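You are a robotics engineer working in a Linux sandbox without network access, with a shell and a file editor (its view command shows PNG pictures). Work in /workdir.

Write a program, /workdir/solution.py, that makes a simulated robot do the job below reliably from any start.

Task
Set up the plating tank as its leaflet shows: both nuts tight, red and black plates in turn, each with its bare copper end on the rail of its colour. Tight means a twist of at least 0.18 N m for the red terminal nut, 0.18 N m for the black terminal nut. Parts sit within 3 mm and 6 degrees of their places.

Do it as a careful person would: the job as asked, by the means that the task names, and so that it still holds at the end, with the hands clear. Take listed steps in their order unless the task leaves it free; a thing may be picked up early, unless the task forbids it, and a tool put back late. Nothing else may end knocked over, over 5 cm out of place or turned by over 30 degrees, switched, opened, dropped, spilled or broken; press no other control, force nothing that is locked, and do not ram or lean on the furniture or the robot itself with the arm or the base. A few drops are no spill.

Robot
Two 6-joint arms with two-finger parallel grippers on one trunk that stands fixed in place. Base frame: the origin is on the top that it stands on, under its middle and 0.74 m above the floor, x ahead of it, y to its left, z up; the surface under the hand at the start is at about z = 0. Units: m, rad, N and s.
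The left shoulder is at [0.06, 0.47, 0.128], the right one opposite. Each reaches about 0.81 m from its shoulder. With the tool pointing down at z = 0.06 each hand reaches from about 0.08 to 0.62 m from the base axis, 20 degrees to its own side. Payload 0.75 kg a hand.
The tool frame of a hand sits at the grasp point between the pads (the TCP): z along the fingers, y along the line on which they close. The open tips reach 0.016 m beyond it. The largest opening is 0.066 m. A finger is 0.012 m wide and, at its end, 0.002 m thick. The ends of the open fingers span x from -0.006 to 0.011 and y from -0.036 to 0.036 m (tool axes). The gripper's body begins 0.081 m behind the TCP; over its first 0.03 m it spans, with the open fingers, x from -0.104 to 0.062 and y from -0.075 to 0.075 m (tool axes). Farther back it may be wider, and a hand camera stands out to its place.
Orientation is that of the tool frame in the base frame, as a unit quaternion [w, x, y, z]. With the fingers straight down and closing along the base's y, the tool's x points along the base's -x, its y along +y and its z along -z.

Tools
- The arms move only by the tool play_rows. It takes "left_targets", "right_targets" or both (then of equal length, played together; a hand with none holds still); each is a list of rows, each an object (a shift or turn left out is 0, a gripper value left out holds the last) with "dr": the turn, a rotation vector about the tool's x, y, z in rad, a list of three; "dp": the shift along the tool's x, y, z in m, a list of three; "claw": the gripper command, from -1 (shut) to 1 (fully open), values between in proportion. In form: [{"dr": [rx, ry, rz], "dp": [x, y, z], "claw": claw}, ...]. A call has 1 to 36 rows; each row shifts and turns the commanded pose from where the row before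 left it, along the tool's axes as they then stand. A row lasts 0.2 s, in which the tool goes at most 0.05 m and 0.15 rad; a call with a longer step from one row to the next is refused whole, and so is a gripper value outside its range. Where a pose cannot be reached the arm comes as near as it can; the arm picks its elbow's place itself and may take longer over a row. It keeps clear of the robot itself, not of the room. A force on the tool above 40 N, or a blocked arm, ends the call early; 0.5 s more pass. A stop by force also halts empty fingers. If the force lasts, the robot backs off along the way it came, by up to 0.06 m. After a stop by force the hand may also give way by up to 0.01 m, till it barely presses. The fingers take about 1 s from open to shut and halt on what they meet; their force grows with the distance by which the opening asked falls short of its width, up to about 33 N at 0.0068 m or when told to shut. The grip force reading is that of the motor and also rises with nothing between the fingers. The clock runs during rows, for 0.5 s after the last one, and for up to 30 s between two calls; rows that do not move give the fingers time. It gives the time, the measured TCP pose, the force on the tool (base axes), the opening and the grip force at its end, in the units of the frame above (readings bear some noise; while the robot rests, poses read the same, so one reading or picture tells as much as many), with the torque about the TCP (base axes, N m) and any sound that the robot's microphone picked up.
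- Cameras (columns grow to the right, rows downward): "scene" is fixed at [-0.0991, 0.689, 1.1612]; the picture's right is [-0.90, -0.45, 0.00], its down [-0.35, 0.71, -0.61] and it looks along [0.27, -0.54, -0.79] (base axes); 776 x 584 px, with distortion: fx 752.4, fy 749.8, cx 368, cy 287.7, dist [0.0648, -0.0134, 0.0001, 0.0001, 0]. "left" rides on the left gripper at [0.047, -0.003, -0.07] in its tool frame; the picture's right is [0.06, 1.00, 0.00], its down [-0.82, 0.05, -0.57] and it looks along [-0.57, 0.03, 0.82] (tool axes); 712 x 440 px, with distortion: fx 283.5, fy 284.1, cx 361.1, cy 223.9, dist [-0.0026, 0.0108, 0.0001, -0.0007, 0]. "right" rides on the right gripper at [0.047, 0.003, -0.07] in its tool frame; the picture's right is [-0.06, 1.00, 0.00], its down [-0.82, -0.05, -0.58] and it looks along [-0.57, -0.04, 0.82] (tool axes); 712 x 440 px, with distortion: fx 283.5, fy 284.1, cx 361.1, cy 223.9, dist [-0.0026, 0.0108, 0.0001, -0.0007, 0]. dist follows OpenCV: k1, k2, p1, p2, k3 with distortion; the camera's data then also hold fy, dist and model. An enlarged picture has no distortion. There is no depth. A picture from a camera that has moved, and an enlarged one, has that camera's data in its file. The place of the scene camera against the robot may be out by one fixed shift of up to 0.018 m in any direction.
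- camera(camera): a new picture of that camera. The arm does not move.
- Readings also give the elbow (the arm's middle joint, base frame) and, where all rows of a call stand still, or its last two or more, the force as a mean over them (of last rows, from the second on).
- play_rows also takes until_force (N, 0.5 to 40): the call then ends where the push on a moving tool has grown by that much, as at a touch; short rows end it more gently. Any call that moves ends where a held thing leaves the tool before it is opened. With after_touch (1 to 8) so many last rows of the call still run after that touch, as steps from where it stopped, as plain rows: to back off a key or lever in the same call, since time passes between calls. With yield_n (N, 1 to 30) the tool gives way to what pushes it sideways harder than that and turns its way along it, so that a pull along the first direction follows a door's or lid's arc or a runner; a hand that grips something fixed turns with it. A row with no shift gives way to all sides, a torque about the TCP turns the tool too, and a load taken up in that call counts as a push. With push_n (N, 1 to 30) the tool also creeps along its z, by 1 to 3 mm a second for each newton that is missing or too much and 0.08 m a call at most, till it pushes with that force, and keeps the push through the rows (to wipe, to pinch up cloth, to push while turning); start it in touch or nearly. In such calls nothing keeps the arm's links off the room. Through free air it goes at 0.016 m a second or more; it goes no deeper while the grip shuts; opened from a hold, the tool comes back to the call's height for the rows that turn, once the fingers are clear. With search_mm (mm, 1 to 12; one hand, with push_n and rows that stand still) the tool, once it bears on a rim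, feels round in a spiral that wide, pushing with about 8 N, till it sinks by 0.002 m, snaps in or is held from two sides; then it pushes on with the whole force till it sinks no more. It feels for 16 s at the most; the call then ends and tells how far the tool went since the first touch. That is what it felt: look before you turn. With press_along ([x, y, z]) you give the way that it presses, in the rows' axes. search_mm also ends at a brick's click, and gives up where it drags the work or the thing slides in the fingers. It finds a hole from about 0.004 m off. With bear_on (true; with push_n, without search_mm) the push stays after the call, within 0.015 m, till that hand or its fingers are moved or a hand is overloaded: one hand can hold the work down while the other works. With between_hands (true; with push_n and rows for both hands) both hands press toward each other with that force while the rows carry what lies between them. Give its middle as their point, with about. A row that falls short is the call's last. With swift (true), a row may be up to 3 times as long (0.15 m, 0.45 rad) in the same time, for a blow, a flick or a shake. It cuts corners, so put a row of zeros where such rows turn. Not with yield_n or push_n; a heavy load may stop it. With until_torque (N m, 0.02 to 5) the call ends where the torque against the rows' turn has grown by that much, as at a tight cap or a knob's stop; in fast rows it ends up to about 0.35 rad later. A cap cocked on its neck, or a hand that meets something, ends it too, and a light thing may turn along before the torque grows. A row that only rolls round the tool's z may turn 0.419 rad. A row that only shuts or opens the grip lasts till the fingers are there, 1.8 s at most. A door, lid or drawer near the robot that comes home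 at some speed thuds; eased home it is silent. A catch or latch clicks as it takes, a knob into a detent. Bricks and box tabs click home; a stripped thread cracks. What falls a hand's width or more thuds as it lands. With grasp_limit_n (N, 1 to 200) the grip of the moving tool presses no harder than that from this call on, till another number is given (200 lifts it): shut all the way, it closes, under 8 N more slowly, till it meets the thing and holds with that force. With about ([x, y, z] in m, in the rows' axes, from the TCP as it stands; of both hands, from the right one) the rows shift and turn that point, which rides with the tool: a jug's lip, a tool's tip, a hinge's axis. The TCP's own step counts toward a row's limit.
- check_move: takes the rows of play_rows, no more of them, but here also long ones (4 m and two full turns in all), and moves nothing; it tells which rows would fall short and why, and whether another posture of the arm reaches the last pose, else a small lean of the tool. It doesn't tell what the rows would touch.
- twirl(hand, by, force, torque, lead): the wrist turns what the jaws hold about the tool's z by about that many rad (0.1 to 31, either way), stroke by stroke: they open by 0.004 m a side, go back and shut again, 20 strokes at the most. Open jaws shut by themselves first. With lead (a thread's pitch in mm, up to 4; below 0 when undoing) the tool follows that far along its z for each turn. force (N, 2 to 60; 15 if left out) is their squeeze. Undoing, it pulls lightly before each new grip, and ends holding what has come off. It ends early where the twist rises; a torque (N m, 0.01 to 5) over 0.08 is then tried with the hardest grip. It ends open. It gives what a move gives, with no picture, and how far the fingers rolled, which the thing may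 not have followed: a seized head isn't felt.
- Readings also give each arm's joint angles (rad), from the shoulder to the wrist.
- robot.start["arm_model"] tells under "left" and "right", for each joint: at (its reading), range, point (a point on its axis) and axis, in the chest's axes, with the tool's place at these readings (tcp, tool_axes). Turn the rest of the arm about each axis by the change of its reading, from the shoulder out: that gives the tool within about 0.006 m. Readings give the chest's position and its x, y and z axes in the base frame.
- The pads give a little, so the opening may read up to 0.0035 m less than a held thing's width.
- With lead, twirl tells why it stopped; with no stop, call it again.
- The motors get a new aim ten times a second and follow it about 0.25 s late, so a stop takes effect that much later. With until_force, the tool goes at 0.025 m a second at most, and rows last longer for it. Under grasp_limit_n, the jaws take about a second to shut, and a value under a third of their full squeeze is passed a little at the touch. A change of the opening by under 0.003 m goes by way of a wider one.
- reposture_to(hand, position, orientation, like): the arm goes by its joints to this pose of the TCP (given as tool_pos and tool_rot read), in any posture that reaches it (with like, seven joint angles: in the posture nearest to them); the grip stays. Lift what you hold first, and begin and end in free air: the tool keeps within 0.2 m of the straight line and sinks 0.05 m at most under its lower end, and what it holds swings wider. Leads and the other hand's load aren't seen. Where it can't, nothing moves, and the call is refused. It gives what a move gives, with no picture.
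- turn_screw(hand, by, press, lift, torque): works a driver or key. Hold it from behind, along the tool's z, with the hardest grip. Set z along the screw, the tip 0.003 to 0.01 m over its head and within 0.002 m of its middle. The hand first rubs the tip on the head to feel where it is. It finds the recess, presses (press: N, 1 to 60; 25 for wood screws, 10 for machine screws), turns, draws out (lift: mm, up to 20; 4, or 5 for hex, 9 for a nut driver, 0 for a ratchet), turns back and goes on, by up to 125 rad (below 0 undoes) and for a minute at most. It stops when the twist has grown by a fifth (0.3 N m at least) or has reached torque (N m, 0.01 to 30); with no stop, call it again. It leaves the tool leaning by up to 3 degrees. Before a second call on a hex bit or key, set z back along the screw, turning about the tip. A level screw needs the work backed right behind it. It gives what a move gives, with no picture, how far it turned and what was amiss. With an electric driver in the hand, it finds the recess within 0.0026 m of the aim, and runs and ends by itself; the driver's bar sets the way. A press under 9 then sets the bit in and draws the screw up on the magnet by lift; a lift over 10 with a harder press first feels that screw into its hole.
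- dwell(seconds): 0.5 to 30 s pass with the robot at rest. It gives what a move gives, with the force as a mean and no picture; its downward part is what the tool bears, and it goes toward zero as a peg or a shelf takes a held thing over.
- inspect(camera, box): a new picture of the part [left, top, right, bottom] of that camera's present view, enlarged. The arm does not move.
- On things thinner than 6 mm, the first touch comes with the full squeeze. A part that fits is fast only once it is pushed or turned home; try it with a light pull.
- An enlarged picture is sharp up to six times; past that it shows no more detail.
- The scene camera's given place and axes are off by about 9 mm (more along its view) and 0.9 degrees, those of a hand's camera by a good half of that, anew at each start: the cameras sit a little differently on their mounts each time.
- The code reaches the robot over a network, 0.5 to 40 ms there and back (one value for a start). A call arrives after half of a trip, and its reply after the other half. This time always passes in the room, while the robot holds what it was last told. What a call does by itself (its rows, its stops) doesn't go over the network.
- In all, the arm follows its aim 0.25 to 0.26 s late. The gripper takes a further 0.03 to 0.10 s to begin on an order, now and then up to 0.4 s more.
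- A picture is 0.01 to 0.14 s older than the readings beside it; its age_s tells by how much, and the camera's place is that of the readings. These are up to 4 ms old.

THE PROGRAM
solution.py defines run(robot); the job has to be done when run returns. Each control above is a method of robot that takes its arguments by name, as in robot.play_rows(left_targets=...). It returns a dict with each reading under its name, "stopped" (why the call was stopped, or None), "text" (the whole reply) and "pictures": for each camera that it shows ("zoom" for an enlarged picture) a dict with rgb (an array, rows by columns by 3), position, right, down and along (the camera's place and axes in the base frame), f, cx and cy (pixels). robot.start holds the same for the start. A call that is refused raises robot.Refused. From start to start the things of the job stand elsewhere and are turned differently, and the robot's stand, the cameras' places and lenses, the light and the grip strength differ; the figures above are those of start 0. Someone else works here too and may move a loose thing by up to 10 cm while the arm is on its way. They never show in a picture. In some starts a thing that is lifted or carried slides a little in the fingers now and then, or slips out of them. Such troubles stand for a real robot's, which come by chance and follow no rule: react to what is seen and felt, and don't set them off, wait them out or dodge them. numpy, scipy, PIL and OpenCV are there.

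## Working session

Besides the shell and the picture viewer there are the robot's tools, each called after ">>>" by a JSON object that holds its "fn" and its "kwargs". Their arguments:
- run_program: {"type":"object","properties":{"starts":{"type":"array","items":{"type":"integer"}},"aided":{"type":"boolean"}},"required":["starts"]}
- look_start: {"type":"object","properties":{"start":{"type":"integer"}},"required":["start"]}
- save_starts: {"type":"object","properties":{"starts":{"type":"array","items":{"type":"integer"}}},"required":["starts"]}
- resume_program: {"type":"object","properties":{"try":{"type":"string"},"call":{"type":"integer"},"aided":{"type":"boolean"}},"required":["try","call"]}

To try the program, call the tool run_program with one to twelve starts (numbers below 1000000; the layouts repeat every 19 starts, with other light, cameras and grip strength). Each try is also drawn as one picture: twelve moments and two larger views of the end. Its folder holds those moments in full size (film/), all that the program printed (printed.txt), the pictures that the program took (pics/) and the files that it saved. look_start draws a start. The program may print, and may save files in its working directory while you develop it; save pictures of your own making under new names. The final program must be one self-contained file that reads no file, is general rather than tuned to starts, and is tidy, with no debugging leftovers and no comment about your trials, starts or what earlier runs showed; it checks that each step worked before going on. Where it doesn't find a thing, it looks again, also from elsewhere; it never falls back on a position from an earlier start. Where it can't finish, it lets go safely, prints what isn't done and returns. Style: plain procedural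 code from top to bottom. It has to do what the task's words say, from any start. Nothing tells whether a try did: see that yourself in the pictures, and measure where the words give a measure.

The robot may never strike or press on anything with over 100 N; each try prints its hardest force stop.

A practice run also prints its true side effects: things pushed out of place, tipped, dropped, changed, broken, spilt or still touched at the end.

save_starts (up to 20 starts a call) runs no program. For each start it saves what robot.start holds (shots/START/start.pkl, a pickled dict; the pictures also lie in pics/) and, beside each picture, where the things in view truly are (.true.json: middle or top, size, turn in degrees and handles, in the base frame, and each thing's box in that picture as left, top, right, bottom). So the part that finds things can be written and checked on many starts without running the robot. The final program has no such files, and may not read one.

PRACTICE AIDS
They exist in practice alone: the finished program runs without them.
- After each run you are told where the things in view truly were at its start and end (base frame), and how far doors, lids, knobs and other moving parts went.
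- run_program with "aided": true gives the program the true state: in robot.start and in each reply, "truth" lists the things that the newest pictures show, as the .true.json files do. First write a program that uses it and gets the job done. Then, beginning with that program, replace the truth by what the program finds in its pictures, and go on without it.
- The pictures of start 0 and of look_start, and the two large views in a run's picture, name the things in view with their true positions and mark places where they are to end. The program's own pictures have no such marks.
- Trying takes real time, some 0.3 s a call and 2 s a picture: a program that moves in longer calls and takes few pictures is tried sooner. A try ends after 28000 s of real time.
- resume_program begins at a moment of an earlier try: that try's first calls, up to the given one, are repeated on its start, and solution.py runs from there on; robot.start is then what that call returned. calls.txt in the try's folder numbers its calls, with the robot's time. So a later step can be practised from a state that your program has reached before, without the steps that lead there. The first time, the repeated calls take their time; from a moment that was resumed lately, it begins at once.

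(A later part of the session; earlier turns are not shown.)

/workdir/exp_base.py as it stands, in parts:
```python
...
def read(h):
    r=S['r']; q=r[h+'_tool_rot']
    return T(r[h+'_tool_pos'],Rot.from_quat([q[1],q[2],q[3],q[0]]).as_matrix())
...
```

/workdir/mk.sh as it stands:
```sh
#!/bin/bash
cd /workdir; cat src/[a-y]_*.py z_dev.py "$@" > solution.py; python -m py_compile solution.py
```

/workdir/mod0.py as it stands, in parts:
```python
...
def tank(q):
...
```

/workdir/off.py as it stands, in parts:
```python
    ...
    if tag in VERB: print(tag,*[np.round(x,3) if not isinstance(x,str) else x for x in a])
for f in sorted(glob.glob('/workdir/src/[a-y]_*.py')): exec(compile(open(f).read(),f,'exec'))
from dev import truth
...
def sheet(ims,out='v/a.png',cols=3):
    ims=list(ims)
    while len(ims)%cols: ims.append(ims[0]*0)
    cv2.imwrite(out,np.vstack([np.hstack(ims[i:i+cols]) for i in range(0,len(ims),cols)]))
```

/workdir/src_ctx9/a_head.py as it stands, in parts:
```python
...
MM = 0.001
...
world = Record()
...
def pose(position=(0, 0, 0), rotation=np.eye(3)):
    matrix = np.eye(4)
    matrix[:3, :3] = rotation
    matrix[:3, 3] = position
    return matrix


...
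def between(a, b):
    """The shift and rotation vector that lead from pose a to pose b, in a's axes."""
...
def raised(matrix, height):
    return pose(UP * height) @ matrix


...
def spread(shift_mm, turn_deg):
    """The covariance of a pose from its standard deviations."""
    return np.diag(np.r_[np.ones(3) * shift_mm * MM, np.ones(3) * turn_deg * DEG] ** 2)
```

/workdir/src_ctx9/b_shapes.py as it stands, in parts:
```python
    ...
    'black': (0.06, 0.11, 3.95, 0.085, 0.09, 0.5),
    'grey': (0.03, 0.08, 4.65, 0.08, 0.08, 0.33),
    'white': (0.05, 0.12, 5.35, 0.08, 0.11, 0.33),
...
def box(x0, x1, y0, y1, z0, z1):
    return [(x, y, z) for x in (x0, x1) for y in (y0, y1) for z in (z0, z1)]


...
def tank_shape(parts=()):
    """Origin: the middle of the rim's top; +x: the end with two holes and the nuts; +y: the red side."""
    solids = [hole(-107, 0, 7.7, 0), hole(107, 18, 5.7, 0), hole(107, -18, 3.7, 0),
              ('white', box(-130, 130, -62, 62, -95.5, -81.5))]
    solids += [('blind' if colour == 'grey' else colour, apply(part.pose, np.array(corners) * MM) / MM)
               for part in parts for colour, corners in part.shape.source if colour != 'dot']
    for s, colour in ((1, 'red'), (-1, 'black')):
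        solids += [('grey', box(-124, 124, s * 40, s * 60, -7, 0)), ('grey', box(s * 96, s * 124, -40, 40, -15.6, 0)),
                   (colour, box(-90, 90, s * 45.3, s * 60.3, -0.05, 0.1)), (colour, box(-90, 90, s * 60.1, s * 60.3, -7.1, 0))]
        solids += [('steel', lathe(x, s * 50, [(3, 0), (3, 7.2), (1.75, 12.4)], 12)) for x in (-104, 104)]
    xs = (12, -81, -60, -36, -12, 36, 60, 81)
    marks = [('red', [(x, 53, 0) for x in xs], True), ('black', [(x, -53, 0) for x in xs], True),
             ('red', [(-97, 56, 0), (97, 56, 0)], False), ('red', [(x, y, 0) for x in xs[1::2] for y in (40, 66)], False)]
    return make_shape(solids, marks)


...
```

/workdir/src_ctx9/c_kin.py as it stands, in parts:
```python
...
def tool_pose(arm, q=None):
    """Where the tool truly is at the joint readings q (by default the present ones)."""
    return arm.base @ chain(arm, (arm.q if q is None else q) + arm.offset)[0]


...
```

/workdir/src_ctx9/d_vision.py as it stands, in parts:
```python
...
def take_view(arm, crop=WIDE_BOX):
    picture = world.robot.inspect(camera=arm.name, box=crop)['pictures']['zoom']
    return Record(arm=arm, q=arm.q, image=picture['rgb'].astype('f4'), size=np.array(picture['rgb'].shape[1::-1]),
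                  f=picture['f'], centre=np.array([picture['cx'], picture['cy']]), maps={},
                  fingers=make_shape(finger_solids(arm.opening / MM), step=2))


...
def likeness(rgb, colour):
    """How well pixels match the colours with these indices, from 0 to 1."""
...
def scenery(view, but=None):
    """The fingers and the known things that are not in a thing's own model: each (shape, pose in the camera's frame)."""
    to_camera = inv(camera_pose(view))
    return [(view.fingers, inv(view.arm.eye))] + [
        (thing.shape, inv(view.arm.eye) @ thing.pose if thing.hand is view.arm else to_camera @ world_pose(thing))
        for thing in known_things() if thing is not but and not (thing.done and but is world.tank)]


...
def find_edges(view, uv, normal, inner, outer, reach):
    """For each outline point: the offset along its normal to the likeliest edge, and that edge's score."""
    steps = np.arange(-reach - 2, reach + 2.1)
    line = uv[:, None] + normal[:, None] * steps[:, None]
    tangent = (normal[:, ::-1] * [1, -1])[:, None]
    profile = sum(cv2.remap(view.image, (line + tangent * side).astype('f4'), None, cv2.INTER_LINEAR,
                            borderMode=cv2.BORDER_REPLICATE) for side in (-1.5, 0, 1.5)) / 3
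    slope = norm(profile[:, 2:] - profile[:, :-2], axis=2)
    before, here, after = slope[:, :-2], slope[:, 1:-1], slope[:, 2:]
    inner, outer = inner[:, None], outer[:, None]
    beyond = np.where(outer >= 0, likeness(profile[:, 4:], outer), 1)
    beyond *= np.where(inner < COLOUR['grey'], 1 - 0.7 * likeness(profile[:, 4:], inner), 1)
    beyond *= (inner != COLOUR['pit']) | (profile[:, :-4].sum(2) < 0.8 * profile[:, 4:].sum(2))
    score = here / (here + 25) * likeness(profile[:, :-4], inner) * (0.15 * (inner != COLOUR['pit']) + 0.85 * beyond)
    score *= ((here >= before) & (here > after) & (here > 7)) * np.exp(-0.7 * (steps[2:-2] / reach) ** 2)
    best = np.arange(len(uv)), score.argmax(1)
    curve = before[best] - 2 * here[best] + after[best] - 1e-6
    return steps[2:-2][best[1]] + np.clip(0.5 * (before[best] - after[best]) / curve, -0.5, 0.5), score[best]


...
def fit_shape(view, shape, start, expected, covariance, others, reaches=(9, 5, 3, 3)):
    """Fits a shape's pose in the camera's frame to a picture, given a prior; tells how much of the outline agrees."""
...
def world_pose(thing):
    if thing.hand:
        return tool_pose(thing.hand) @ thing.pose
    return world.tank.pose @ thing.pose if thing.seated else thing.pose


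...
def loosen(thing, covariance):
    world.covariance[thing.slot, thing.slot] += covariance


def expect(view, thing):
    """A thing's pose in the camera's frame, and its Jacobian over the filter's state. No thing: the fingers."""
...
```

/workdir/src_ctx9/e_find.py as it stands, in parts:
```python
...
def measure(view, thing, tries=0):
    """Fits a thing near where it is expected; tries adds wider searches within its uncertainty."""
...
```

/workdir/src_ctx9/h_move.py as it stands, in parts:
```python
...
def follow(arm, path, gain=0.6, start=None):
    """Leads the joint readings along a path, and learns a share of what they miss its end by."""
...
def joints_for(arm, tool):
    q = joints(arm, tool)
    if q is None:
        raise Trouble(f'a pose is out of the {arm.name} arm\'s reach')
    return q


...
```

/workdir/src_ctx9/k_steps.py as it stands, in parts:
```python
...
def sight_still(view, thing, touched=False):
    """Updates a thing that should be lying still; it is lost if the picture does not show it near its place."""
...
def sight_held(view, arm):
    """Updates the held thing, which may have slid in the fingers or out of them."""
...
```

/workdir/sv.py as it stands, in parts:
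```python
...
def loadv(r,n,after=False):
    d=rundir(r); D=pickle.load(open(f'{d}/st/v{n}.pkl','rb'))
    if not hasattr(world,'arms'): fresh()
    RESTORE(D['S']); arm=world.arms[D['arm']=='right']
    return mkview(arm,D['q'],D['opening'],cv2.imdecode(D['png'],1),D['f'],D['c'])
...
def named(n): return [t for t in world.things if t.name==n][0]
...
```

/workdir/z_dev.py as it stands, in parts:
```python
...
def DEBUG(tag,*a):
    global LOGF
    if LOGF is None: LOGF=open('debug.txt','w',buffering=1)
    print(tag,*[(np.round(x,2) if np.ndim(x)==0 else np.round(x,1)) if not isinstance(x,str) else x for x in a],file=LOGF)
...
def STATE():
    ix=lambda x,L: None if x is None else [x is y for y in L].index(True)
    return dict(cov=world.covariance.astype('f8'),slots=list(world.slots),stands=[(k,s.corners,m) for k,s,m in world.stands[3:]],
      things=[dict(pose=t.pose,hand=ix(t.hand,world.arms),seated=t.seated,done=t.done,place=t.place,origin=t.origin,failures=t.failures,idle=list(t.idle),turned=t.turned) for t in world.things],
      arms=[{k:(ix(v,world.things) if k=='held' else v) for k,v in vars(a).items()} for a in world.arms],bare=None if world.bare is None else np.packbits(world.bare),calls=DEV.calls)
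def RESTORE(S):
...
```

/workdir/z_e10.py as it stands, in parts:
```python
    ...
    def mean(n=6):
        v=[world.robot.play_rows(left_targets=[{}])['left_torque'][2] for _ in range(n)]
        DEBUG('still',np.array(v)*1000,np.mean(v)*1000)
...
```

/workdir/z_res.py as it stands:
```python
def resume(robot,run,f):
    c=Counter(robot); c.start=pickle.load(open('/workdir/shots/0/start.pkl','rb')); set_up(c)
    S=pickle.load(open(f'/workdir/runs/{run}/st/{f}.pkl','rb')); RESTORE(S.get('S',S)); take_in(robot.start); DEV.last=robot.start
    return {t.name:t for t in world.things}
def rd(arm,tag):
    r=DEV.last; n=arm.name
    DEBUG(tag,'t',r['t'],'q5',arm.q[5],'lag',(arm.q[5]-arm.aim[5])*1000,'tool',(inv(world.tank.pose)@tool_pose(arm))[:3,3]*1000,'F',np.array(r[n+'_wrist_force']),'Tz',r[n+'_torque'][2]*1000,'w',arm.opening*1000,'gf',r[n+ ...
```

View /workdir/v/a.png

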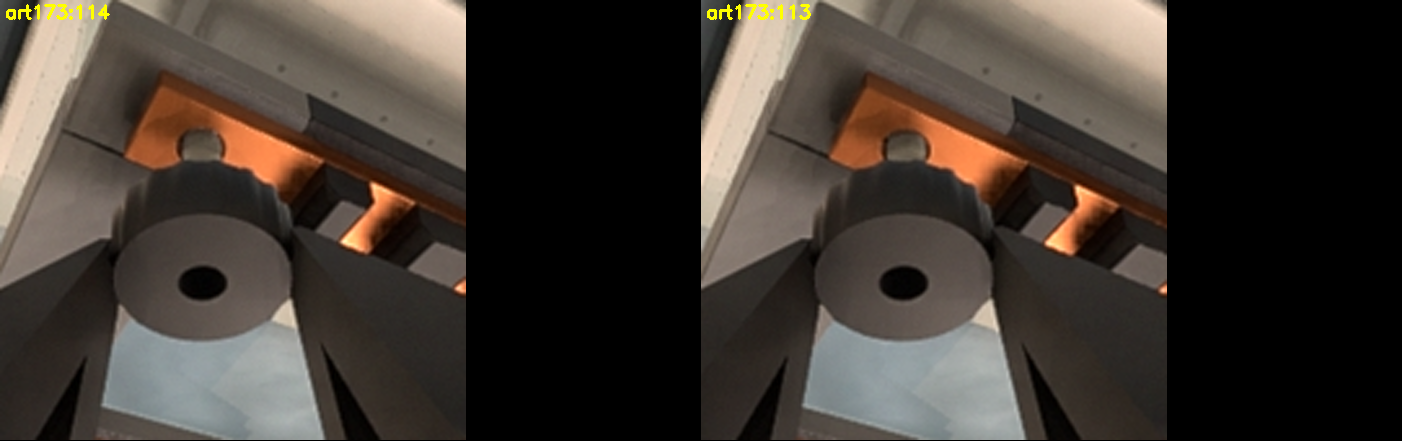

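```bash
cd /workdir && cat > z_e14.py <<'E'
def run(robot):
    T=resume(robot,'029_start173','v114'); arm=world.arms[1]; nut=T['black nut']
    tool=tool_pose(arm); rd(arm,'start')
    for k in range(1,13):
        follow(arm,[joints_for(arm,raised(tool,-k*1.5*MM))],gain=0.3); rd(arm,'down %d'%k)
        if k%2==0:
            v=take_view(arm); sight_held(v,arm); sight_still(v,world.tank)
            DEBUG('nut over place',between(world.tank.pose@nut.place,world_pose(nut))*1000)
    world.robot.camera(camera='scene')
E
./mk.sh z_res.py z_e14.py
```

```text
(no output)
```

>>> {"fn": "resume_program", "kwargs": {"try": "029_start173", "call": 641}}

```text
start 173: the program ran to its end; ended at 1248 s after 19 calls; force stops 0; side effects: pt nut black is still touched; picture: runs/030_start173/film.png
truly, at the start (base frame, m): plating tank middle [0.363, 0.009, 0.054], turned -14.0 degrees; air sparger middle [0.314, 0.302, 0.069], turned -1.0 degrees; red bus rail middle [0.305, 0.499, 0.007], turned 8.0 degrees; black bus rail middle [0.35, 0.372, 0.023], turned -1.0 degrees; anode plate middle [0.309, -0.141, 0.062], turned -94.0 degrees; cathode plate middle [0.299, -0.268, 0.062], turned -94.0 degrees; anode plate middle [0.306, -0.172, 0.062], turned -94.0 degrees; cathode plate middle [0.296, -0.3, 0.062], turned -94.0 degrees; anode plate middle [0.304, -0.204, 0.062], turned -94.0 degrees; cathode plate middle [0.294, -0.332, 0.062], turned -94.0 degrees; anode plate middle [0.301, -0.236, 0.062], turned -94.0 degrees; immersion heater middle [0.389, 0.229, 0.053], turned -91.0 degrees; stem thermometer middle [0.334, 0.23, 0.053], turned -91.0 degrees; reference probe middle [0.284, 0.23, 0.053], turned -91.0 degrees; red terminal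 nut middle [0.471, 0.333, 0.017], turned 71.0 degrees; black terminal nut middle [0.54, 0.335, 0.009], turned 145.0 degrees
truly, at the end (base frame, m): plating tank middle [0.363, 0.011, 0.054], turned -13.0 degrees; air sparger middle [0.362, 0.012, 0.077], turned -13.0 degrees; red bus rail middle [0.374, 0.06, 0.103], turned 167.0 degrees; black bus rail middle [0.352, -0.037, 0.103], turned 168.0 degrees; anode plate middle [0.309, -0.141, 0.062], turned -94.0 degrees; cathode plate middle [0.299, -0.268, 0.062], turned -94.0 degrees; anode plate middle [0.306, -0.172, 0.062], turned -94.0 degrees; cathode plate middle [0.296, -0.3, 0.062], turned -94.0 degrees; anode plate middle [0.304, -0.204, 0.062], turned -94.0 degrees; cathode plate middle [0.294, -0.332, 0.062], turned -94.0 degrees; anode plate middle [0.301, -0.236, 0.062], turned -94.0 degrees; immersion heater middle [0.389, 0.229, 0.053], turned -91.0 degrees; stem thermometer middle [0.334, 0.23, 0.053], turned -91.0 degrees; reference probe middle [0.284, 0.23, 0.053], turned -91.0 degrees; red terminal nut middle [0.476, 0.037, 0.11], turned 31.0 degrees; black terminal nut middle [0.455, -0.058, 0.116], turned -146.0 degrees
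```

```bash
cd /workdir && grep -E "^(start|down|nut over|follow|slid|sight tank)" runs/030_start173/debug.txt | sed -E 's/ +/ /g' | cut -c1-175
```

```text
start t 1237.1 q5 -1.28 lag -1.53 tool [106.5 -51.4 50.1] F [-8.2 -8. -2.2] Tz -80.0 w 24.4 gf 33.2 None
follow right [ 0.1 0.3 5.3 -0.1 -4.9 0. ] [ 0. 0. 1. 0. -1. 0.] [ -0.1 -10.7 13.3 2.8 -7.1 1.5]
down 1 t 1238.9 q5 -1.28 lag -1.53 tool [106.5 -51.5 46.6] F [12. 10.8 4.3] Tz -60.0 w 24.4 gf 33.7 None
follow right [ 1.2 -1.4 3.3 1.4 -4.1 2.7] [ 0. 0. 0. 0. 0. -1.] [ -0.2 -10.7 11.7 2.8 -5.6 1.5]
down 2 t 1239.6 q5 -1.28 lag 5.15 tool [105.9 -50.8 46.5] F [12.1 11.6 4.7] Tz -50.0 w 24.4 gf 33.1 None
slid [ 0.8 0.3 3.4 -12. 91.9 3.2]
sight tank 0 0.8 0.89 0.89 3.61 [ 0.4 0.3 -0.6 -2.2 -3.3 -0.9] [1. 1. 0. 3. 3. 4.]
nut over place [ 1.8 -1.5 4.9 -92. 18.7 1318.3]
follow right [ 0.9 -2.8 3.1 1.8 -3.6 2. ] [-1. 0. 1. 0. 0. -1.] [ -0.5 -10.3 10.8 2.4 -4.4 0.7]
down 3 t 1240.6 q5 -1.28 lag 5.25 tool [105.5 -51.1 46.6] F [8.1 8.2 3. ] Tz -110.0 w 24.4 gf 32.9 None
follow right [ 0.9 -3.7 -0.5 2.9 0. 2.3] [-1. 1. 1. -1. -1. -1.] [-0.8 -9.5 9.8 1.8 -3.3 0.1]
down 4 t 1241.4 q5 -1.28 lag 6.16 tool [105.6 -51. 46.5] F [-9.9 -7. 0.3] Tz -130.0 w 24.4 gf 32.8 None
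slid [ 0.8 0.2 3.5 -17.3 101.2 4.8]
sight tank 0 0.75 0.84 0.84 2.25 [ 0.1 0.2 -0.5 -1.2 -2.7 -0.9] [1. 1. 0. 3. 3. 4.]
nut over place [ 1.6 -1.5 4.8 -98. 23.6 1319.3]
follow right [ 0.8 -3.5 -5.9 2.9 4.8 1.6] [-1. 1. 1. -1. -1. -1.] [-1.1 -8.4 10. 1. -3.3 -0.6]
down 5 t 1242.3 q5 -1.28 lag 6.17 tool [105.7 -51. 46.5] F [-1.2 -0.4 6.6] Tz -70.0 w 24.4 gf 33.2 None
follow right [ -0.4 -2.8 -11.7 4.6 9. 2.9] [ 0. 1. 1. -1. -1. -1.] [-1.3 -7.3 11.8 0.1 -4.8 -1. ]
down 6 t 1243.0 q5 -1.28 lag 7.96 tool [105.7 -50.7 46.5] F [ 3.3 2.2 10.4] Tz 30.0 w 24.4 gf 32.6 None
slid [ 0.7 0.2 3.5 -20.5 104.8 5.8]
sight tank 0 0.79 0.88 0.89 0.55 [ 0.1 0.2 -0.2 -0.8 -0.9 -0.2] [1. 1. 0. 3. 3. 3.]
nut over place [ 1.7 -1.3 4.8 -99. 26.6 1320.4]
follow right [ 0. -5.2 -11.9 4.6 9.2 4.2] [ 0. 1. 1. -1. -1. -1.] [-1.2 -6.5 15.3 -1.3 -7.5 -1.9]
down 7 t 1244.0 q5 -1.28 lag 10.14 tool [105.7 -50.8 46.4] F [ 6. 4.7 14.3] Tz -20.0 w 24.4 gf 32.8 None
follow right [ 0.1 -8.8 -10.1 4.5 7.4 0.5] [ 0. 1. 1. -1. -1. -1.] [ -1.2 -4.9 18.8 -2.6 -10.2 -3.2]
down 8 t 1244.7 q5 -1.29 lag 7.69 tool [105.7 -50.7 46.4] F [ 0. -0.4 14.8] Tz -40.0 w 24.4 gf 33.0 None
slid [ 0.7 0.2 3.5 -22.8 107. 6.6]
sight tank 0 0.76 0.85 0.85 0.88 [ 0.2 0.2 -0.2 -0.8 -0.8 -1.5] [1. 1. 0. 3. 3. 3.]
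nut over place [ 1.7 -1.1 4.8 -99.5 22.6 1322.6]
follow right [ 0.1 -12.5 -7.9 4.3 5.4 -2.2] [ 0. 1. 1. -1. -1. -1.] [ -1.2 -2.3 21.9 -4. -12.4 -3.3]
down 9 t 1245.6 q5 -1.29 lag 5.15 tool [105.7 -50.8 46.3] F [ 3.4 2.6 18.1] Tz -50.0 w 24.4 gf 33.1 None
follow right [ 0. -17.6 -2.5 4.1 -0.2 0. ] [ 0. 1. 1. -1. -1. 0.] [ -1.2 1.5 24.3 -5.3 -14.1 -2.7]
down 10 t 1246.4 q5 -1.29 lag 2.68 tool [105.8 -50.7 46.1] F [ 1.5 0.6 20.3] Tz -40.0 w 24.4 gf 33.3 None
slid [ 0.6 0.2 3.4 -26.5 107.8 7.7]
sight tank 0 0.78 0.86 0.87 0.81 [ 0.1 0.1 -0.3 -1. -1. -0.5] [1. 1. 0. 3. 3. 3.]
nut over place [ 1.9 -0.9 4.6 -97.3 17.5 1322. ]
follow right [ -0.1 -18.6 -5.3 3.9 2.2 -2. ] [ 0. 1. 1. -1. -1. 0.] [ -1.2 6.7 25. -6.5 -14. -2.7]
down 11 t 1247.3 q5 -1.29 lag 0.68 tool [105.9 -50.7 46. ] F [-3.3 -3.2 20.1] Tz 0.0 w 24.4 gf 33.7 None
follow right [ 0. -17.8 -10.7 3.8 6. 0. ] [ 0. 1. 1. -1. -1. 0.] [ -1.2 12.3 26.6 -7.7 -14.6 -2.1]
down 12 t 1248.1 q5 -1.29 lag 2.08 tool [106. -50.5 45.7] F [ 1.5 0.3 27.1] Tz 10.0 w 24.4 gf 33.2 None
slid [ 0.5 0.2 3.3 -29.9 106. 8.7]
sight tank 0 0.78 0.86 0.86 1.2 [ 0. -0.2 -0.3 -1.4 -0.7 1.2] [1. 1. 0. 3. 3. 3.]
nut over place [ 2.1 -0.5 4.3 -94.4 18.6 1322.5]
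```

```bash
cd /workdir && export OMP_NUM_THREADS=1 OPENBLAS_NUM_THREADS=1 && cat > t40.py <<'E'
from sv import *
ims=[]
for a in sys.argv[1:]:
    r,n,name=a.split(':'); v=loadv('runs/'+r,int(n)); t=named(name); arm=v.arm
    E,J,C=expect(v,t); print(a,'f',v.f,'cam',(E[:3,3]*1000).round(1),'eye',(arm.eye[:3,3]*1000).round(1),'eye sd',(np.sqrt(np.diag(world.covariance))[arm.first+12:arm.first+18]*1000).round(1),'open',arm.opening)
    for doubt in (spread(0.3,0.3),spread(5,3)):
        f=fit_shape(v,t.model,E,E,C+doubt,scenery(v,t)); print('  fit',(f.placed[:3,3]*1000).round(1),'q %.2f snug %.2f'%(f.quality,f.snug),'delta',(f.delta*1000).round(1),'sd',(np.sqrt(np.diag(inv(f.information+inv(C+doubt))))*1000).round(1))
        lo=np.maximum(f.uv.min(0)-15,0).astype(int); hi=np.minimum(f.uv.max(0)+15,v.size).astype(int)
        z=min(460/(hi-lo)[0],460/(hi-lo)[1])
        im=cv2.resize(np.clip(v.image[lo[1]:hi[1],lo[0]:hi[0],::-1]*1.7,0,255).astype('u1'),None,fx=z,fy=z,interpolation=cv2.INTER_CUBIC)
        for u,ok in zip((f.uv-lo+.5)*z,f.ok): cv2.circle(im,(int(u[0]*16-8),int(u[1]*16-8)),24,(0,255,0) if ok else (255,0,255),-1,cv2.LINE_AA,4)
        ims.append(cv2.copyMakeBorder(im,0,max(0,461-im.shape[0]),0,max(0,461-im.shape[1]),0)[:461,:461])
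    F=fit_shape(v,v.fingers,inv(arm.eye),inv(arm.eye),spread(3,0.4),[]); print('  fingers',F.quality,F.snug,(F.delta*1000).round(1))
sheet(ims,cols=4)
E
python t40.py "029_start173:110:black nut" "029_start173:113:black nut"; sed -n 1272,1298p runs/029_start173/debug.txt | grep -E "view|sight|gripped" | cut -c1-150
```

```text
029_start173:110:black nut f 286.5 cam [ -1.2 -19.6 109.1] eye [ 52.2   3.4 -74.4] eye sd [0.4 0.4 0.5 1.  1.8 1.9] open 0.0244
  fit [ -1.1 -19.3 108.7] q 0.95 snug 0.87 delta [-0.1  0.1  0.5  2.8 -4.4 -0.1] sd [ 0.5  0.5  0.6 17.9 17.8 12.1]
  fit [ -1.2 -19.2 108.5] q 0.95 snug 0.87 delta [-0.2 -0.1  0.7 -4.  -9.   0. ] sd [ 0.7  0.7  0.7 27.3 27.8 53.5]
  fingers 0.8834062073608503 0.8564030522845346 [-0.4  0.2  1.1 -0.3 -2.3 -1.3]
029_start173:113:black nut f 286.5 cam [ -1.1 -21.5 109.2] eye [ 52.    3.2 -74.5] eye sd [0.4 0.4 0.5 1.  1.7 1.9] open 0.0244
  fit [ -1.  -21.7 109.6] q 0.90 snug 0.80 delta [ 0.   0.2 -0.4 -1.6  2.4 -0. ] sd [ 0.4  0.4  0.5 14.1 14.3 12.7]
  fit [ -1.  -21.8 110.5] q 1.00 snug 0.86 delta [ 0.5  0.6 -1.1  3.6  0.9 -0.5] sd [ 0.7  0.6  0.7 26.4 28.3 53.5]
  fingers 0.9471776154151018 0.8921576972324204 [-0.7  0.1  1.4 -0.6 -1.9 -2.1]
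view 107 right call 612 [152.4  15.1 169.4]
sight black nut 0 0.92 0.08 0.1 1.19 [-0.1  1.9 -0.6  5.  -5.5 -1.3] [ 2.  2.  2. 41. 41. 71.]
view 108 right call 614 [148.7  14.7  66.5]
sight black nut 0 0.93 0.08 0.1 0.12 [-0.1  0.2  0.   3.   0.9  3.2] [ 1.  1.  2. 36. 35. 71.]
view 109 right call 617 [148.8  15.2  39.1]
sight black nut 0 0.89 0.07 0.09 1.38 [-0.   0.3  0.5  3.5 -3.2  4.5] [ 1.  1.  1. 28. 26. 70.]
gripped black nut 24.4 25.6 [ 0.3  0.8  0.1 -2.   3.3  0.4] 32.9
```

View /workdir/v/a.png

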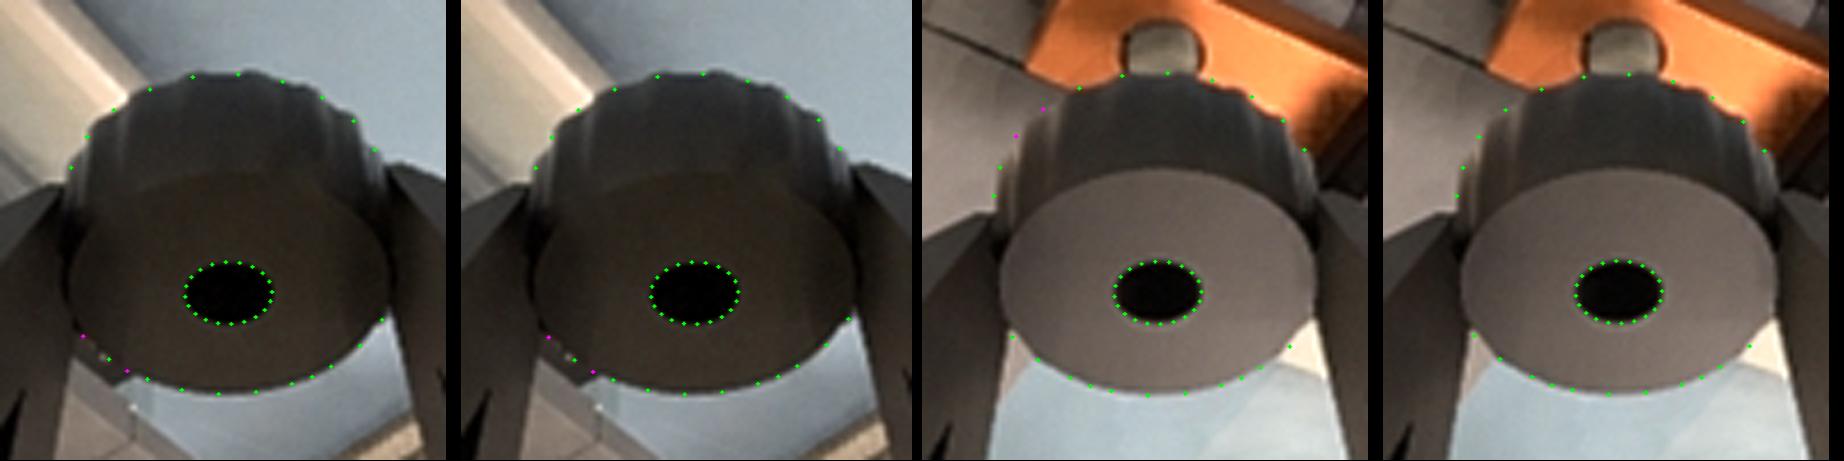

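```bash
cd /workdir && export OMP_NUM_THREADS=1 OPENBLAS_NUM_THREADS=1 && cat > t41.py <<'E'
from sv import *
r,n=sys.argv[1].split(':'); v=loadv('runs/'+r,int(n)); t=world.tank
E,J,C=expect(v,t); f=fit_shape(v,t.model,E,E,C+spread(3,2),scenery(v,t)); print(f.quality,f.snug,f.delta*1000)
x0,y0,x1,y1=map(int,sys.argv[2].split(',')); z=min(1500/(x1-x0),1000/(y1-y0))
im=cv2.resize(np.clip(v.image[y0:y1,x0:x1,::-1]*1.4,0,255).astype('u1'),None,fx=z,fy=z,interpolation=cv2.INTER_CUBIC)
for u,ok in zip((f.uv-[x0,y0]+.5)*z,f.ok): cv2.circle(im,(int(u[0]*16-8),int(u[1]*16-8)),24,(0,255,0) if ok else (255,0,255),-1,cv2.LINE_AA,4)
cv2.imwrite('v/a.png',im)
for s in np.unique(t.model.solid[f.index]):
    k=t.model.solid[f.index]==s; print(s,t.model.source[s][0],k.sum(),f.ok[k].sum(),np.round(np.mean(f.miss[k&f.ok]),2) if (k&f.ok).any() else '')
E
python t41.py 029_start173:113 250,0,620,340
```

```text
0.7896918464424701 0.6962276041213551 [-0.3986  0.4592 -1.0666  4.8357 -1.4506  0.4562]
3 white 160 129 -0.01
10 copper 31 31 -0.06
17 red 18 15 -0.08
18 red 24 22 -0.15
19 red 24 24 0.02
20 red 14 14 -0.69
21 copper 57 48 0.13
23 hole 10 10 -0.23
24 black 13 3 -0.64
25 black 16 4 -0.73
26 black 16 4 -1.13
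27 black 13 2 -1.13
28 black 7 2 -0.99
32 grey 25 25 0.38
33 grey 23 22 0.1
38 grey 10 9 -0.18
40 black 1 0 
41 black 16 14 -0.45
43 steel 4 1 1.17
```

View /workdir/v/a.png

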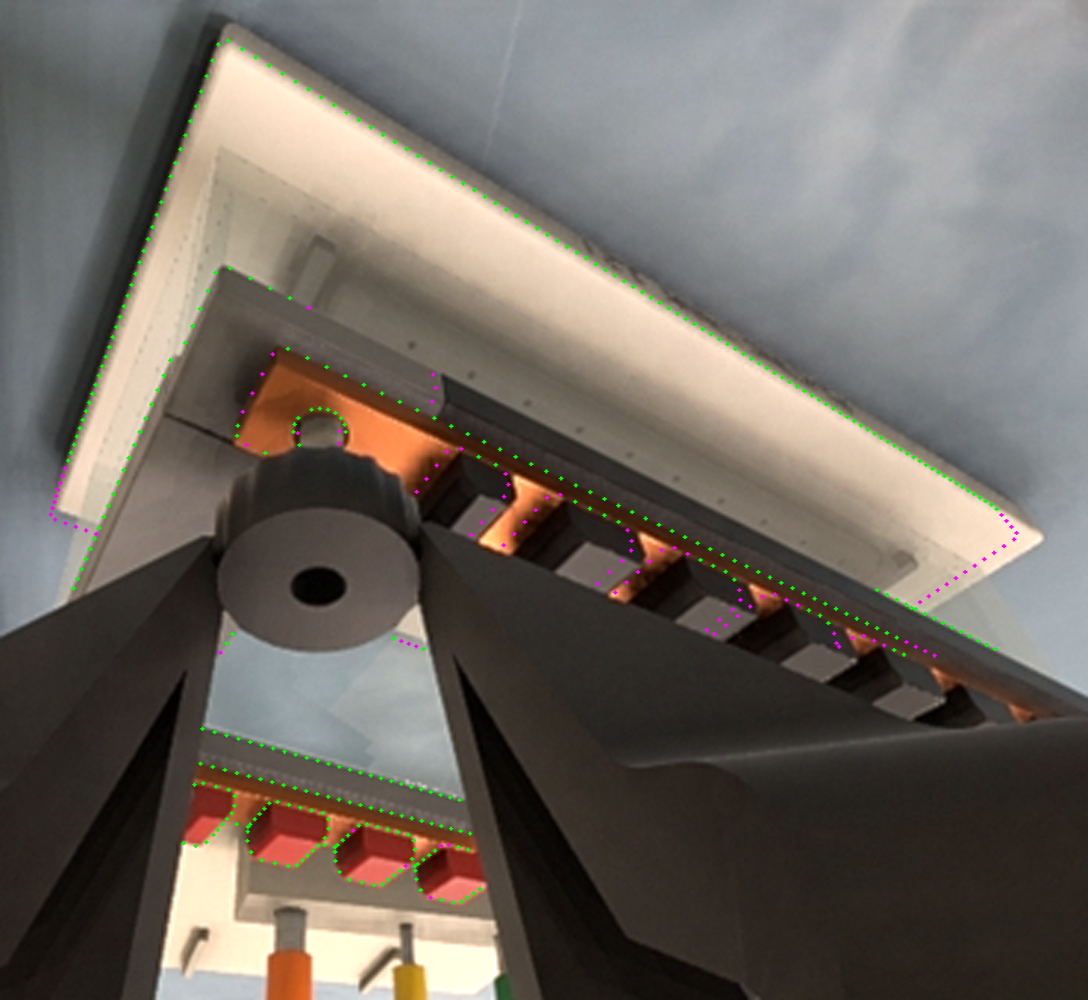

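```bash
cd /workdir && export OMP_NUM_THREADS=1 OPENBLAS_NUM_THREADS=1 && cat > t42.py <<'E'
from sv import *
for d in sorted(glob.glob('runs/02[2479]_*')):
    out=[]
    for ns in ((1,2,3,4),(6,7,8,9)):
        try: ims=[cv2.imdecode(pickle.load(open(f'{d}/st/v{n}.pkl','rb'))['png'],1)[::3,::3].reshape(-1,3).astype(float) for n in ns]
        except Exception as e: continue
        P=np.vstack(ims); s=P.sum(1); lo,hi=np.percentile(s,[96,99]); w=P[(s>=lo)&(s<=hi)].mean(0); L=np.log(w+8)
        out.append('%4d rg %.2f gb %.2f med %3d'%(w.max(),L[0]-L[1],L[1]-L[2],np.median(P.max(1))))
    print(d[5:],' | '.join(out))
E
python t42.py
```

```text
022_start114  211 rg 0.05 gb 0.13 med 139 |  135 rg 0.01 gb 0.09 med  86
022_start115  228 rg 0.08 gb 0.11 med 147 |  209 rg 0.01 gb 0.04 med 146
022_start116  200 rg 0.07 gb 0.13 med 139 |  170 rg 0.01 gb 0.06 med 113
022_start117  217 rg 0.00 gb 0.09 med 153 |  188 rg 0.07 gb 0.09 med 106
022_start118  214 rg 0.08 gb 0.10 med 136 |  176 rg 0.09 gb 0.04 med 125
022_start119  199 rg 0.05 gb 0.13 med 129 |  153 rg 0.00 gb 0.07 med 107
022_start120  200 rg 0.08 gb 0.13 med 127 |  168 rg 0.00 gb 0.08 med 101
022_start121  180 rg 0.07 gb 0.17 med 120 |  153 rg 0.04 gb 0.06 med  98
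022_start122  202 rg 0.08 gb 0.16 med 129 |  195 rg 0.05 gb 0.13 med 105
022_start123  200 rg 0.04 gb 0.11 med 141 |  154 rg 0.03 gb 0.08 med 105
022_start124  182 rg 0.03 gb 0.07 med 134 |  151 rg 0.05 gb 0.08 med  99
022_start125  217 rg 0.07 gb 0.15 med 138 |  182 rg 0.02 gb 0.11 med 113
024_start126  188 rg 0.08 gb 0.12 med 126 |  180 rg 0.07 gb 0.11 med 101
024_start127  224 rg 0.09 gb 0.16 med 155 |  193 rg 0.05 gb 0.12 med 126
024_start128  211 rg 0.09 gb 0.15 med 127 |  176 rg 0.04 gb 0.09 med 106
024_start129  192 rg 0.05 gb 0.09 med 131 |  143 rg -0.00 gb 0.05 med 102
024_start130  184 rg 0.12 gb 0.11 med 117 |  199 rg 0.09 gb 0.07 med 113
024_start131  198 rg 0.06 gb 0.12 med 135 |  177 rg 0.05 gb 0.10 med 108
024_start132  235 rg 0.09 gb 0.13 med 163 |  181 rg 0.05 gb 0.12 med 113
024_start133  213 rg 0.05 gb 0.11 med 150 |  212 rg 0.06 gb 0.05 med 146
024_start135  201 rg 0.09 gb 0.18 med 129 |  169 rg -0.01 gb 0.08 med 110
024_start138  222 rg 0.06 gb 0.09 med 147 |  165 rg -0.01 gb 0.03 med 122
024_start141  169 rg 0.03 gb 0.10 med 118 |  188 rg 0.04 gb 0.09 med 112
024_start143  230 rg 0.04 gb 0.10 med 173 |  198 rg 0.05 gb 0.06 med 140
027_start152  202 rg 0.04 gb 0.10 med 134 |  155 rg 0.01 gb 0.06 med  98
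027_start153  231 rg 0.05 gb 0.12 med 148 |  178 rg -0.00 gb 0.07 med 127
027_start154  204 rg 0.07 gb 0.11 med 144 |  151 rg -0.05 gb 0.02 med 109
027_start155  206 rg 0.03 gb 0.11 med 130 |  191 rg 0.05 gb 0.12 med 109
027_start157  186 rg 0.10 gb 0.12 med 114 |  157 rg 0.01 gb 0.04 med 112
027_start158  189 rg 0.06 gb 0.12 med 129 |  152 rg 0.02 gb 0.08 med 103
027_start159  190 rg 0.02 gb 0.11 med 147 |  187 rg 0.06 gb 0.10 med 121
027_start160  186 rg 0.04 gb 0.11 med 127 |  189 rg 0.07 gb 0.12 med 103
027_start164  208 rg 0.04 gb 0.11 med 144 |  194 rg -0.03 gb 0.05 med 137
027_start166  178 rg 0.07 gb 0.19 med 115 |  187 rg 0.08 gb 0.16 med 109
027_start169  246 rg 0.02 gb 0.06 med 178 |  193 rg -0.03 gb 0.02 med 132
027_start170  191 rg 0.05 gb 0.09 med 128 |  169 rg 0.03 gb 0.08 med 100
029_start172  188 rg 0.09 gb 0.12 med 122 |  160 rg 0.02 gb 0.07 med 104
029_start173  163 rg 0.10 gb 0.17 med 101 |  161 rg 0.06 gb 0.06 med 107
029_start175  170 rg 0.04 gb 0.07 med 119 |  159 rg -0.09 gb -0.04 med 120
029_start179  198 rg 0.06 gb 0.09 med 135 |  204 rg 0.03 gb 0.06 med 118
029_start180  232 rg 0.05 gb 0.11 med 162 |  154 rg -0.01 gb 0.07 med 116
029_start181  194 rg 0.06 gb 0.12 med 140 |  184 rg 0.05 gb 0.10 med 117
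029_start182  193 rg 0.06 gb 0.15 med 120 |  171 rg 0.03 gb 0.11 med 111
029_start183  169 rg 0.01 gb 0.11 med 117 |  209 rg 0.01 gb 0.09 med 141
029_start184  222 rg 0.09 gb 0.13 med 156 |  198 rg 0.07 gb 0.10 med 125
029_start186  211 rg 0.08 gb 0.13 med 131 |  135 rg 0.03 gb 0.10 med  87
029_start187  237 rg 0.07 gb 0.15 med 158 |  224 rg 0.08 gb 0.16 med 127
029_start189  179 rg 0.05 gb 0.06 med 129 |  187 rg 0.05 gb 0.03 med 118
```

```bash
cd /workdir && export OMP_NUM_THREADS=1 OPENBLAS_NUM_THREADS=1 && cat > t43.py <<'E'
# python t43.py tag [part] : benchmark of tight fits over saved views -> v/bench_tag.pkl
from sv import *
import off,re,os
tag=sys.argv[1]; out=[]
for d in sorted(glob.glob('runs/02[79]_*')):
    lines=open(d+'/debug.txt').read().split('\n'); jobs=[]; n=None
    for l in lines:
        if l.startswith('view '): n=int(l.split()[1])
        m=re.match(r'sight (.*?) 0 (\S+) ',l)
        if m and n: jobs.append((n,m.group(1)))
    ns=sorted({n for n,_ in jobs})[::(2 if '173' in d else 6)]
    gain=None
    for n in ns:
        v=loadv(d,n)
        if hasattr(off,'prepare'): off.prepare(d,v)
        for name in [b for a,b in jobs if a==n]:
            t=named(name)
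            if t.pose is None: continue
            cov=world.covariance.copy(); loosen(t,spread(0.3,0.3) if t is not world.tank else spread(0.2,0.05)); f=measure(v,t); world.covariance=cov
            if f.shown>t.least_seen*0.5: out.append((d[5:],n,name,t.kind,t.hand is not None,f.quality,f.snug,f.support,f.surprise,f.delta))
pickle.dump(out,open(f'v/bench_{tag}.pkl','wb'))
E
cat > t44.py <<'E'
import pickle,sys,numpy as np
B={t:pickle.load(open(f'v/bench_{t}.pkl','rb')) for t in sys.argv[1:]}
for kind in ('tank','sparger','rail','nut','plate','probe'):
    for t,o in B.items():
        r=[x for x in o if x[3]==kind]; q=np.array([x[5] for x in r]); s=np.array([x[8] for x in r]); sn=np.array([x[6] for x in r])
        print('%-8s %-6s n %4d  q p1 %.2f p5 %.2f p50 %.2f  snug p5 %.2f p50 %.2f  surprise p50 %.1f p90 %.1f  >16: %d'%(kind,t,len(r),*np.percentile(q,[1,5,50]),*np.percentile(sn,[5,50]),*np.percentile(s,[50,90]),(s>16).sum()))
E
time python t43.py base; python t44.py base
```

```text
tank     base   n  335  q p1 0.56 p5 0.60 p50 0.75  snug p5 0.48 p50 0.63  surprise p50 1.1 p90 4.7  >16: 7
sparger  base   n   62  q p1 0.56 p5 0.67 p50 0.85  snug p5 0.47 p50 0.68  surprise p50 0.5 p90 2.8  >16: 2
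rail     base   n   68  q p1 0.39 p5 0.63 p50 0.81  snug p5 0.50 p50 0.69  surprise p50 0.4 p90 1.3  >16: 0
nut      base   n  219  q p1 0.14 p5 0.41 p50 0.86  snug p5 0.38 p50 0.72  surprise p50 0.3 p90 1.9  >16: 0
plate    base   n  224  q p1 0.57 p5 0.70 p50 0.88  snug p5 0.60 p50 0.78  surprise p50 0.2 p90 0.8  >16: 2
probe    base   n   80  q p1 0.47 p5 0.63 p50 0.96  snug p5 0.58 p50 0.85  surprise p50 0.2 p90 1.0  >16: 0
real	4m19.645s
user	4m8.705s
sys	0m1.656s
```

```bash
cd /workdir && export OMP_NUM_THREADS=1 OPENBLAS_NUM_THREADS=1 && cat ed.py && python - <<'E'
import re
s=open('off.py').read()
if 'SRC' not in s:
    s=s.replace("glob.glob('/workdir/src/[a-y]_*.py')","glob.glob(__import__('os').environ.get('SRC','/workdir/src')+'/[a-y]_*.py')"); open('off.py','w').write(s)
import shutil,os
def variant(name,subs):
    shutil.rmtree(f'/tmp/{name}',ignore_errors=True); shutil.copytree('src',f'/tmp/{name}')
    for f,a,b in subs:
        p=f'/tmp/{name}/{f}.py'; t=open(p).read(); assert t.count(a)==1,(a,t.count(a)); open(p,'w').write(t.replace(a,b))
ivory=[('b_shapes',"    'grey': (0.03,","    'ivory': (0.05, 0.12, 5.1, 0.08, 0.11, 0.55),\n    'grey': (0.03,"),('b_shapes',"('white', box(-130, 130","('ivory', box(-130, 130")]
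shade=[('d_vision',"    score = here / (here + 25) * likeness(profile[:, :-4], inner)","    gain = np.clip(90 / profile.mean((1, 2), keepdims=True), 1, 2)\n    own = np.maximum(likeness(profile[:, :-4], inner), likeness(profile[:, :-4] * gain, inner))\n    score = here / (here + 25 / gain[:, 0]) * own")]
variant('v1',ivory); variant('v2',ivory+shade)
E
(SRC=/tmp/v1 python t43.py v1 & SRC=/tmp/v2 python t43.py v2; wait); python t44.py base v1 v2
```

```text
def sub(f,a,b,n=1):
    f=f if '.' in f else __import__('glob').glob(f'/workdir/src/{f}_*.py')[0]
    s=open(f).read(); assert a in s,(f,a); open(f,'w').write(s.replace(a,b) if n==0 else s.replace(a,b,n))
def redef(f,name,text):
    """replace a top-level def"""
    import re
    f=f if '.' in f else __import__('glob').glob(f'/workdir/src/{f}_*.py')[0]
    s=open(f).read(); m=re.search(r'^def %s\(.*?(?=^\S|\Z)'%name,s,re.S|re.M)
    m=re.compile(r'^def %s\([^\n]*\n(?:(?:[ \t][^\n]*)?\n)*'%name,re.M).search(s); assert m,name
    open(f,'w').write(s[:m.start()]+(text.strip('\n')+'\n\n\n' if text.strip() else '')+s[m.end():])
tank     base   n  335  q p1 0.56 p5 0.60 p50 0.75  snug p5 0.48 p50 0.63  surprise p50 1.1 p90 4.7  >16: 7
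tank     v1     n  335  q p1 0.54 p5 0.61 p50 0.76  snug p5 0.48 p50 0.63  surprise p50 1.1 p90 4.9  >16: 11
tank     v2     n  335  q p1 0.59 p5 0.66 p50 0.80  snug p5 0.52 p50 0.66  surprise p50 1.1 p90 4.9  >16: 12
sparger  base   n   62  q p1 0.56 p5 0.67 p50 0.85  snug p5 0.47 p50 0.68  surprise p50 0.5 p90 2.8  >16: 2
sparger  v1     n   62  q p1 0.63 p5 0.74 p50 0.86  snug p5 0.53 p50 0.70  surprise p50 0.5 p90 2.9  >16: 2
sparger  v2     n   62  q p1 0.63 p5 0.75 p50 0.87  snug p5 0.52 p50 0.71  surprise p50 0.5 p90 2.8  >16: 2
rail     base   n   68  q p1 0.39 p5 0.63 p50 0.81  snug p5 0.50 p50 0.69  surprise p50 0.4 p90 1.3  >16: 0
rail     v1     n   68  q p1 0.39 p5 0.63 p50 0.81  snug p5 0.50 p50 0.69  surprise p50 0.4 p90 1.3  >16: 0
rail     v2     n   68  q p1 0.40 p5 0.66 p50 0.83  snug p5 0.54 p50 0.70  surprise p50 0.4 p90 1.3  >16: 0
nut      base   n  219  q p1 0.14 p5 0.41 p50 0.86  snug p5 0.38 p50 0.72  surprise p50 0.3 p90 1.9  >16: 0
nut      v1     n  219  q p1 0.14 p5 0.41 p50 0.87  snug p5 0.38 p50 0.72  surprise p50 0.3 p90 1.9  >16: 0
nut      v2     n  219  q p1 0.46 p5 0.63 p50 0.89  snug p5 0.51 p50 0.73  surprise p50 0.3 p90 2.1  >16: 0
plate    base   n  224  q p1 0.57 p5 0.70 p50 0.88  snug p5 0.60 p50 0.78  surprise p50 0.2 p90 0.8  >16: 2
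plate    v1     n  224  q p1 0.57 p5 0.70 p50 0.88  snug p5 0.62 p50 0.78  surprise p50 0.2 p90 0.8  >16: 2
plate    v2     n  224  q p1 0.57 p5 0.76 p50 0.90  snug p5 0.63 p50 0.79  surprise p50 0.2 p90 0.8  >16: 2
probe    base   n   80  q p1 0.47 p5 0.63 p50 0.96  snug p5 0.58 p50 0.85  surprise p50 0.2 p90 1.0  >16: 0
probe    v1     n   80  q p1 0.47 p5 0.63 p50 0.96  snug p5 0.58 p50 0.86  surprise p50 0.2 p90 1.0  >16: 0
probe    v2     n   80  q p1 0.58 p5 0.67 p50 0.97  snug p5 0.62 p50 0.88  surprise p50 0.3 p90 1.0  >16: 0
```

```bash
cd /workdir && export OMP_NUM_THREADS=1 OPENBLAS_NUM_THREADS=1 && python - <<'E'
import pickle,numpy as np
np.set_printoptions(suppress=True)
B={t:{x[:3]:x for x in pickle.load(open(f'v/bench_{t}.pkl','rb'))} for t in ('base','v2')}
for k in B['v2']:
    if k in B['base'] and max(B['v2'][k][8],B['base'][k][8])>16: print(k,*['q%.2f sn%.2f sup%.2f s%.0f'%B[t][k][5:9] for t in B],(B['v2'][k][9]*1000).round())
E
cat > t45.py <<'E'
from sv import *
for n in (111,112,113,114):
    v=loadv('runs/029_start173',n)
    if n==111: S=STATE()
    else: RESTORE(S)
    sight_held(v,v.arm); sight_still(v,world.tank); S=STATE(); nut=named('black nut')
    print(n,(inv(world.tank.pose)@tool_pose(v.arm,v.q)@nut.pose-nut.place)[:3,3]*1000, 'tank z',world.tank.pose[2])
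for n in (1,6):
    v=loadv('runs/030_start173',n); RESTORE(S); v.arm.q=v.q
    sight_held(v,v.arm); sight_still(v,world.tank); S=STATE()
    print(n,(inv(world.tank.pose)@tool_pose(v.arm,v.q)@nut.pose-nut.place)[:3,3]*1000)
E
python t45.py; SRC=/tmp/v2 python t45.py
```

```text
('027_start154', 60, 'tank') q0.76 sn0.57 sup0.47 s33 q0.80 sn0.59 sup0.49 s33 [-0.  1. -0. -1.  1.  8.]
('027_start154', 270, 'tank') q0.74 sn0.57 sup0.23 s21 q0.79 sn0.60 sup0.24 s21 [-1.  1. -1.  1.  6.  3.]
('027_start157', 42, 'tank') q0.60 sn0.53 sup0.80 s5 q0.75 sn0.63 sup0.97 s30 [ 0.  0.  0. 16. -6. -2.]
('027_start157', 48, 'tank') q0.60 sn0.50 sup0.79 s3 q0.71 sn0.57 sup0.85 s35 [ 0.  1.  1. 13. -5. -5.]
('027_start157', 54, 'tank') q0.63 sn0.53 sup0.81 s4 q0.65 sn0.54 sup0.76 s31 [ 0.  1.  1. 11. -5. -5.]
('027_start157', 60, 'tank') q0.63 sn0.55 sup1.13 s2 q0.74 sn0.61 sup1.31 s53 [ 0.  1.  1. 19. -6. -2.]
('027_start157', 66, 'tank') q0.83 sn0.71 sup0.94 s43 q0.85 sn0.72 sup0.96 s43 [ 1.  1.  1. 17. -8. -4.]
('027_start169', 94, 'tank') q0.78 sn0.61 sup0.63 s17 q0.90 sn0.72 sup0.71 s18 [ 0. -2.  0. -1. -0. -4.]
('027_start170', 102, 'tank') q0.74 sn0.61 sup1.73 s19 q0.74 sn0.61 sup1.75 s18 [  0.   0.  -2. -10. -10.  -2.]
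('029_start172', 30, 'sparger') q0.76 sn0.59 sup1.03 s111 q0.80 sn0.61 sup1.09 s99 [-0.  2. -6. 13.  6. -1.]
('029_start173', 16, 'sparger') q0.92 sn0.84 sup1.15 s23 q0.96 sn0.88 sup1.20 s23 [-1.  0. -3.  3.  6. -4.]
('029_start175', 52, 'tank') q0.59 sn0.53 sup0.84 s37 q0.64 sn0.57 sup0.89 s40 [ -0.   0.  -2. -13.  19.  -2.]
('029_start179', 138, 'black plate 1') q0.65 sn0.48 sup0.22 s17 q0.65 sn0.48 sup0.22 s17 [ 0. -1. -1. 15. -4. -1.]
('029_start180', 182, 'tank') q0.73 sn0.60 sup0.25 s24 q0.76 sn0.62 sup0.26 s24 [ 2.  0. -1.  2. -5. -2.]
('029_start181', 60, 'tank') q0.89 sn0.76 sup0.44 s14 q0.91 sn0.79 sup0.45 s16 [-0. -1.  0.  0.  1. -8.]
('029_start181', 120, 'red plate 1') q0.82 sn0.73 sup0.30 s16 q0.85 sn0.75 sup0.31 s17 [ 0.  1. -1. 18.  0. -5.]
111 [ 5.671  -0.99   45.1499] tank z [0.0002 0.0217 0.9998 0.0939]
112 [ 0.7797  0.0329 25.0577] tank z [0.0015 0.0245 0.9997 0.0935]
113 [0.4573 0.3513 8.2973] tank z [0.0017 0.0262 0.9997 0.0933]
114 [-0.062   0.3251  8.4559] tank z [0.0023 0.0269 0.9996 0.0932]
1 [ 1.7004 -1.3299  4.9368]
6 [ 2.0303 -0.0683  4.135 ]
111 [ 5.0074 -1.1993 42.4716] tank z [-0.0032  0.0031  1.      0.0959]
112 [ 0.2263  0.6266 22.1636] tank z [-0.0029  0.0038  1.      0.0959]
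113 [-0.0483  1.5063  5.2886] tank z [-0.0028  0.0042  1.      0.0958]
114 [-0.5467  1.5431  5.3985] tank z [-0.0026  0.0043  1.      0.0958]
1 [1.2379 0.0098 1.9011]
6 [1.5674 1.3691 1.1193]
```

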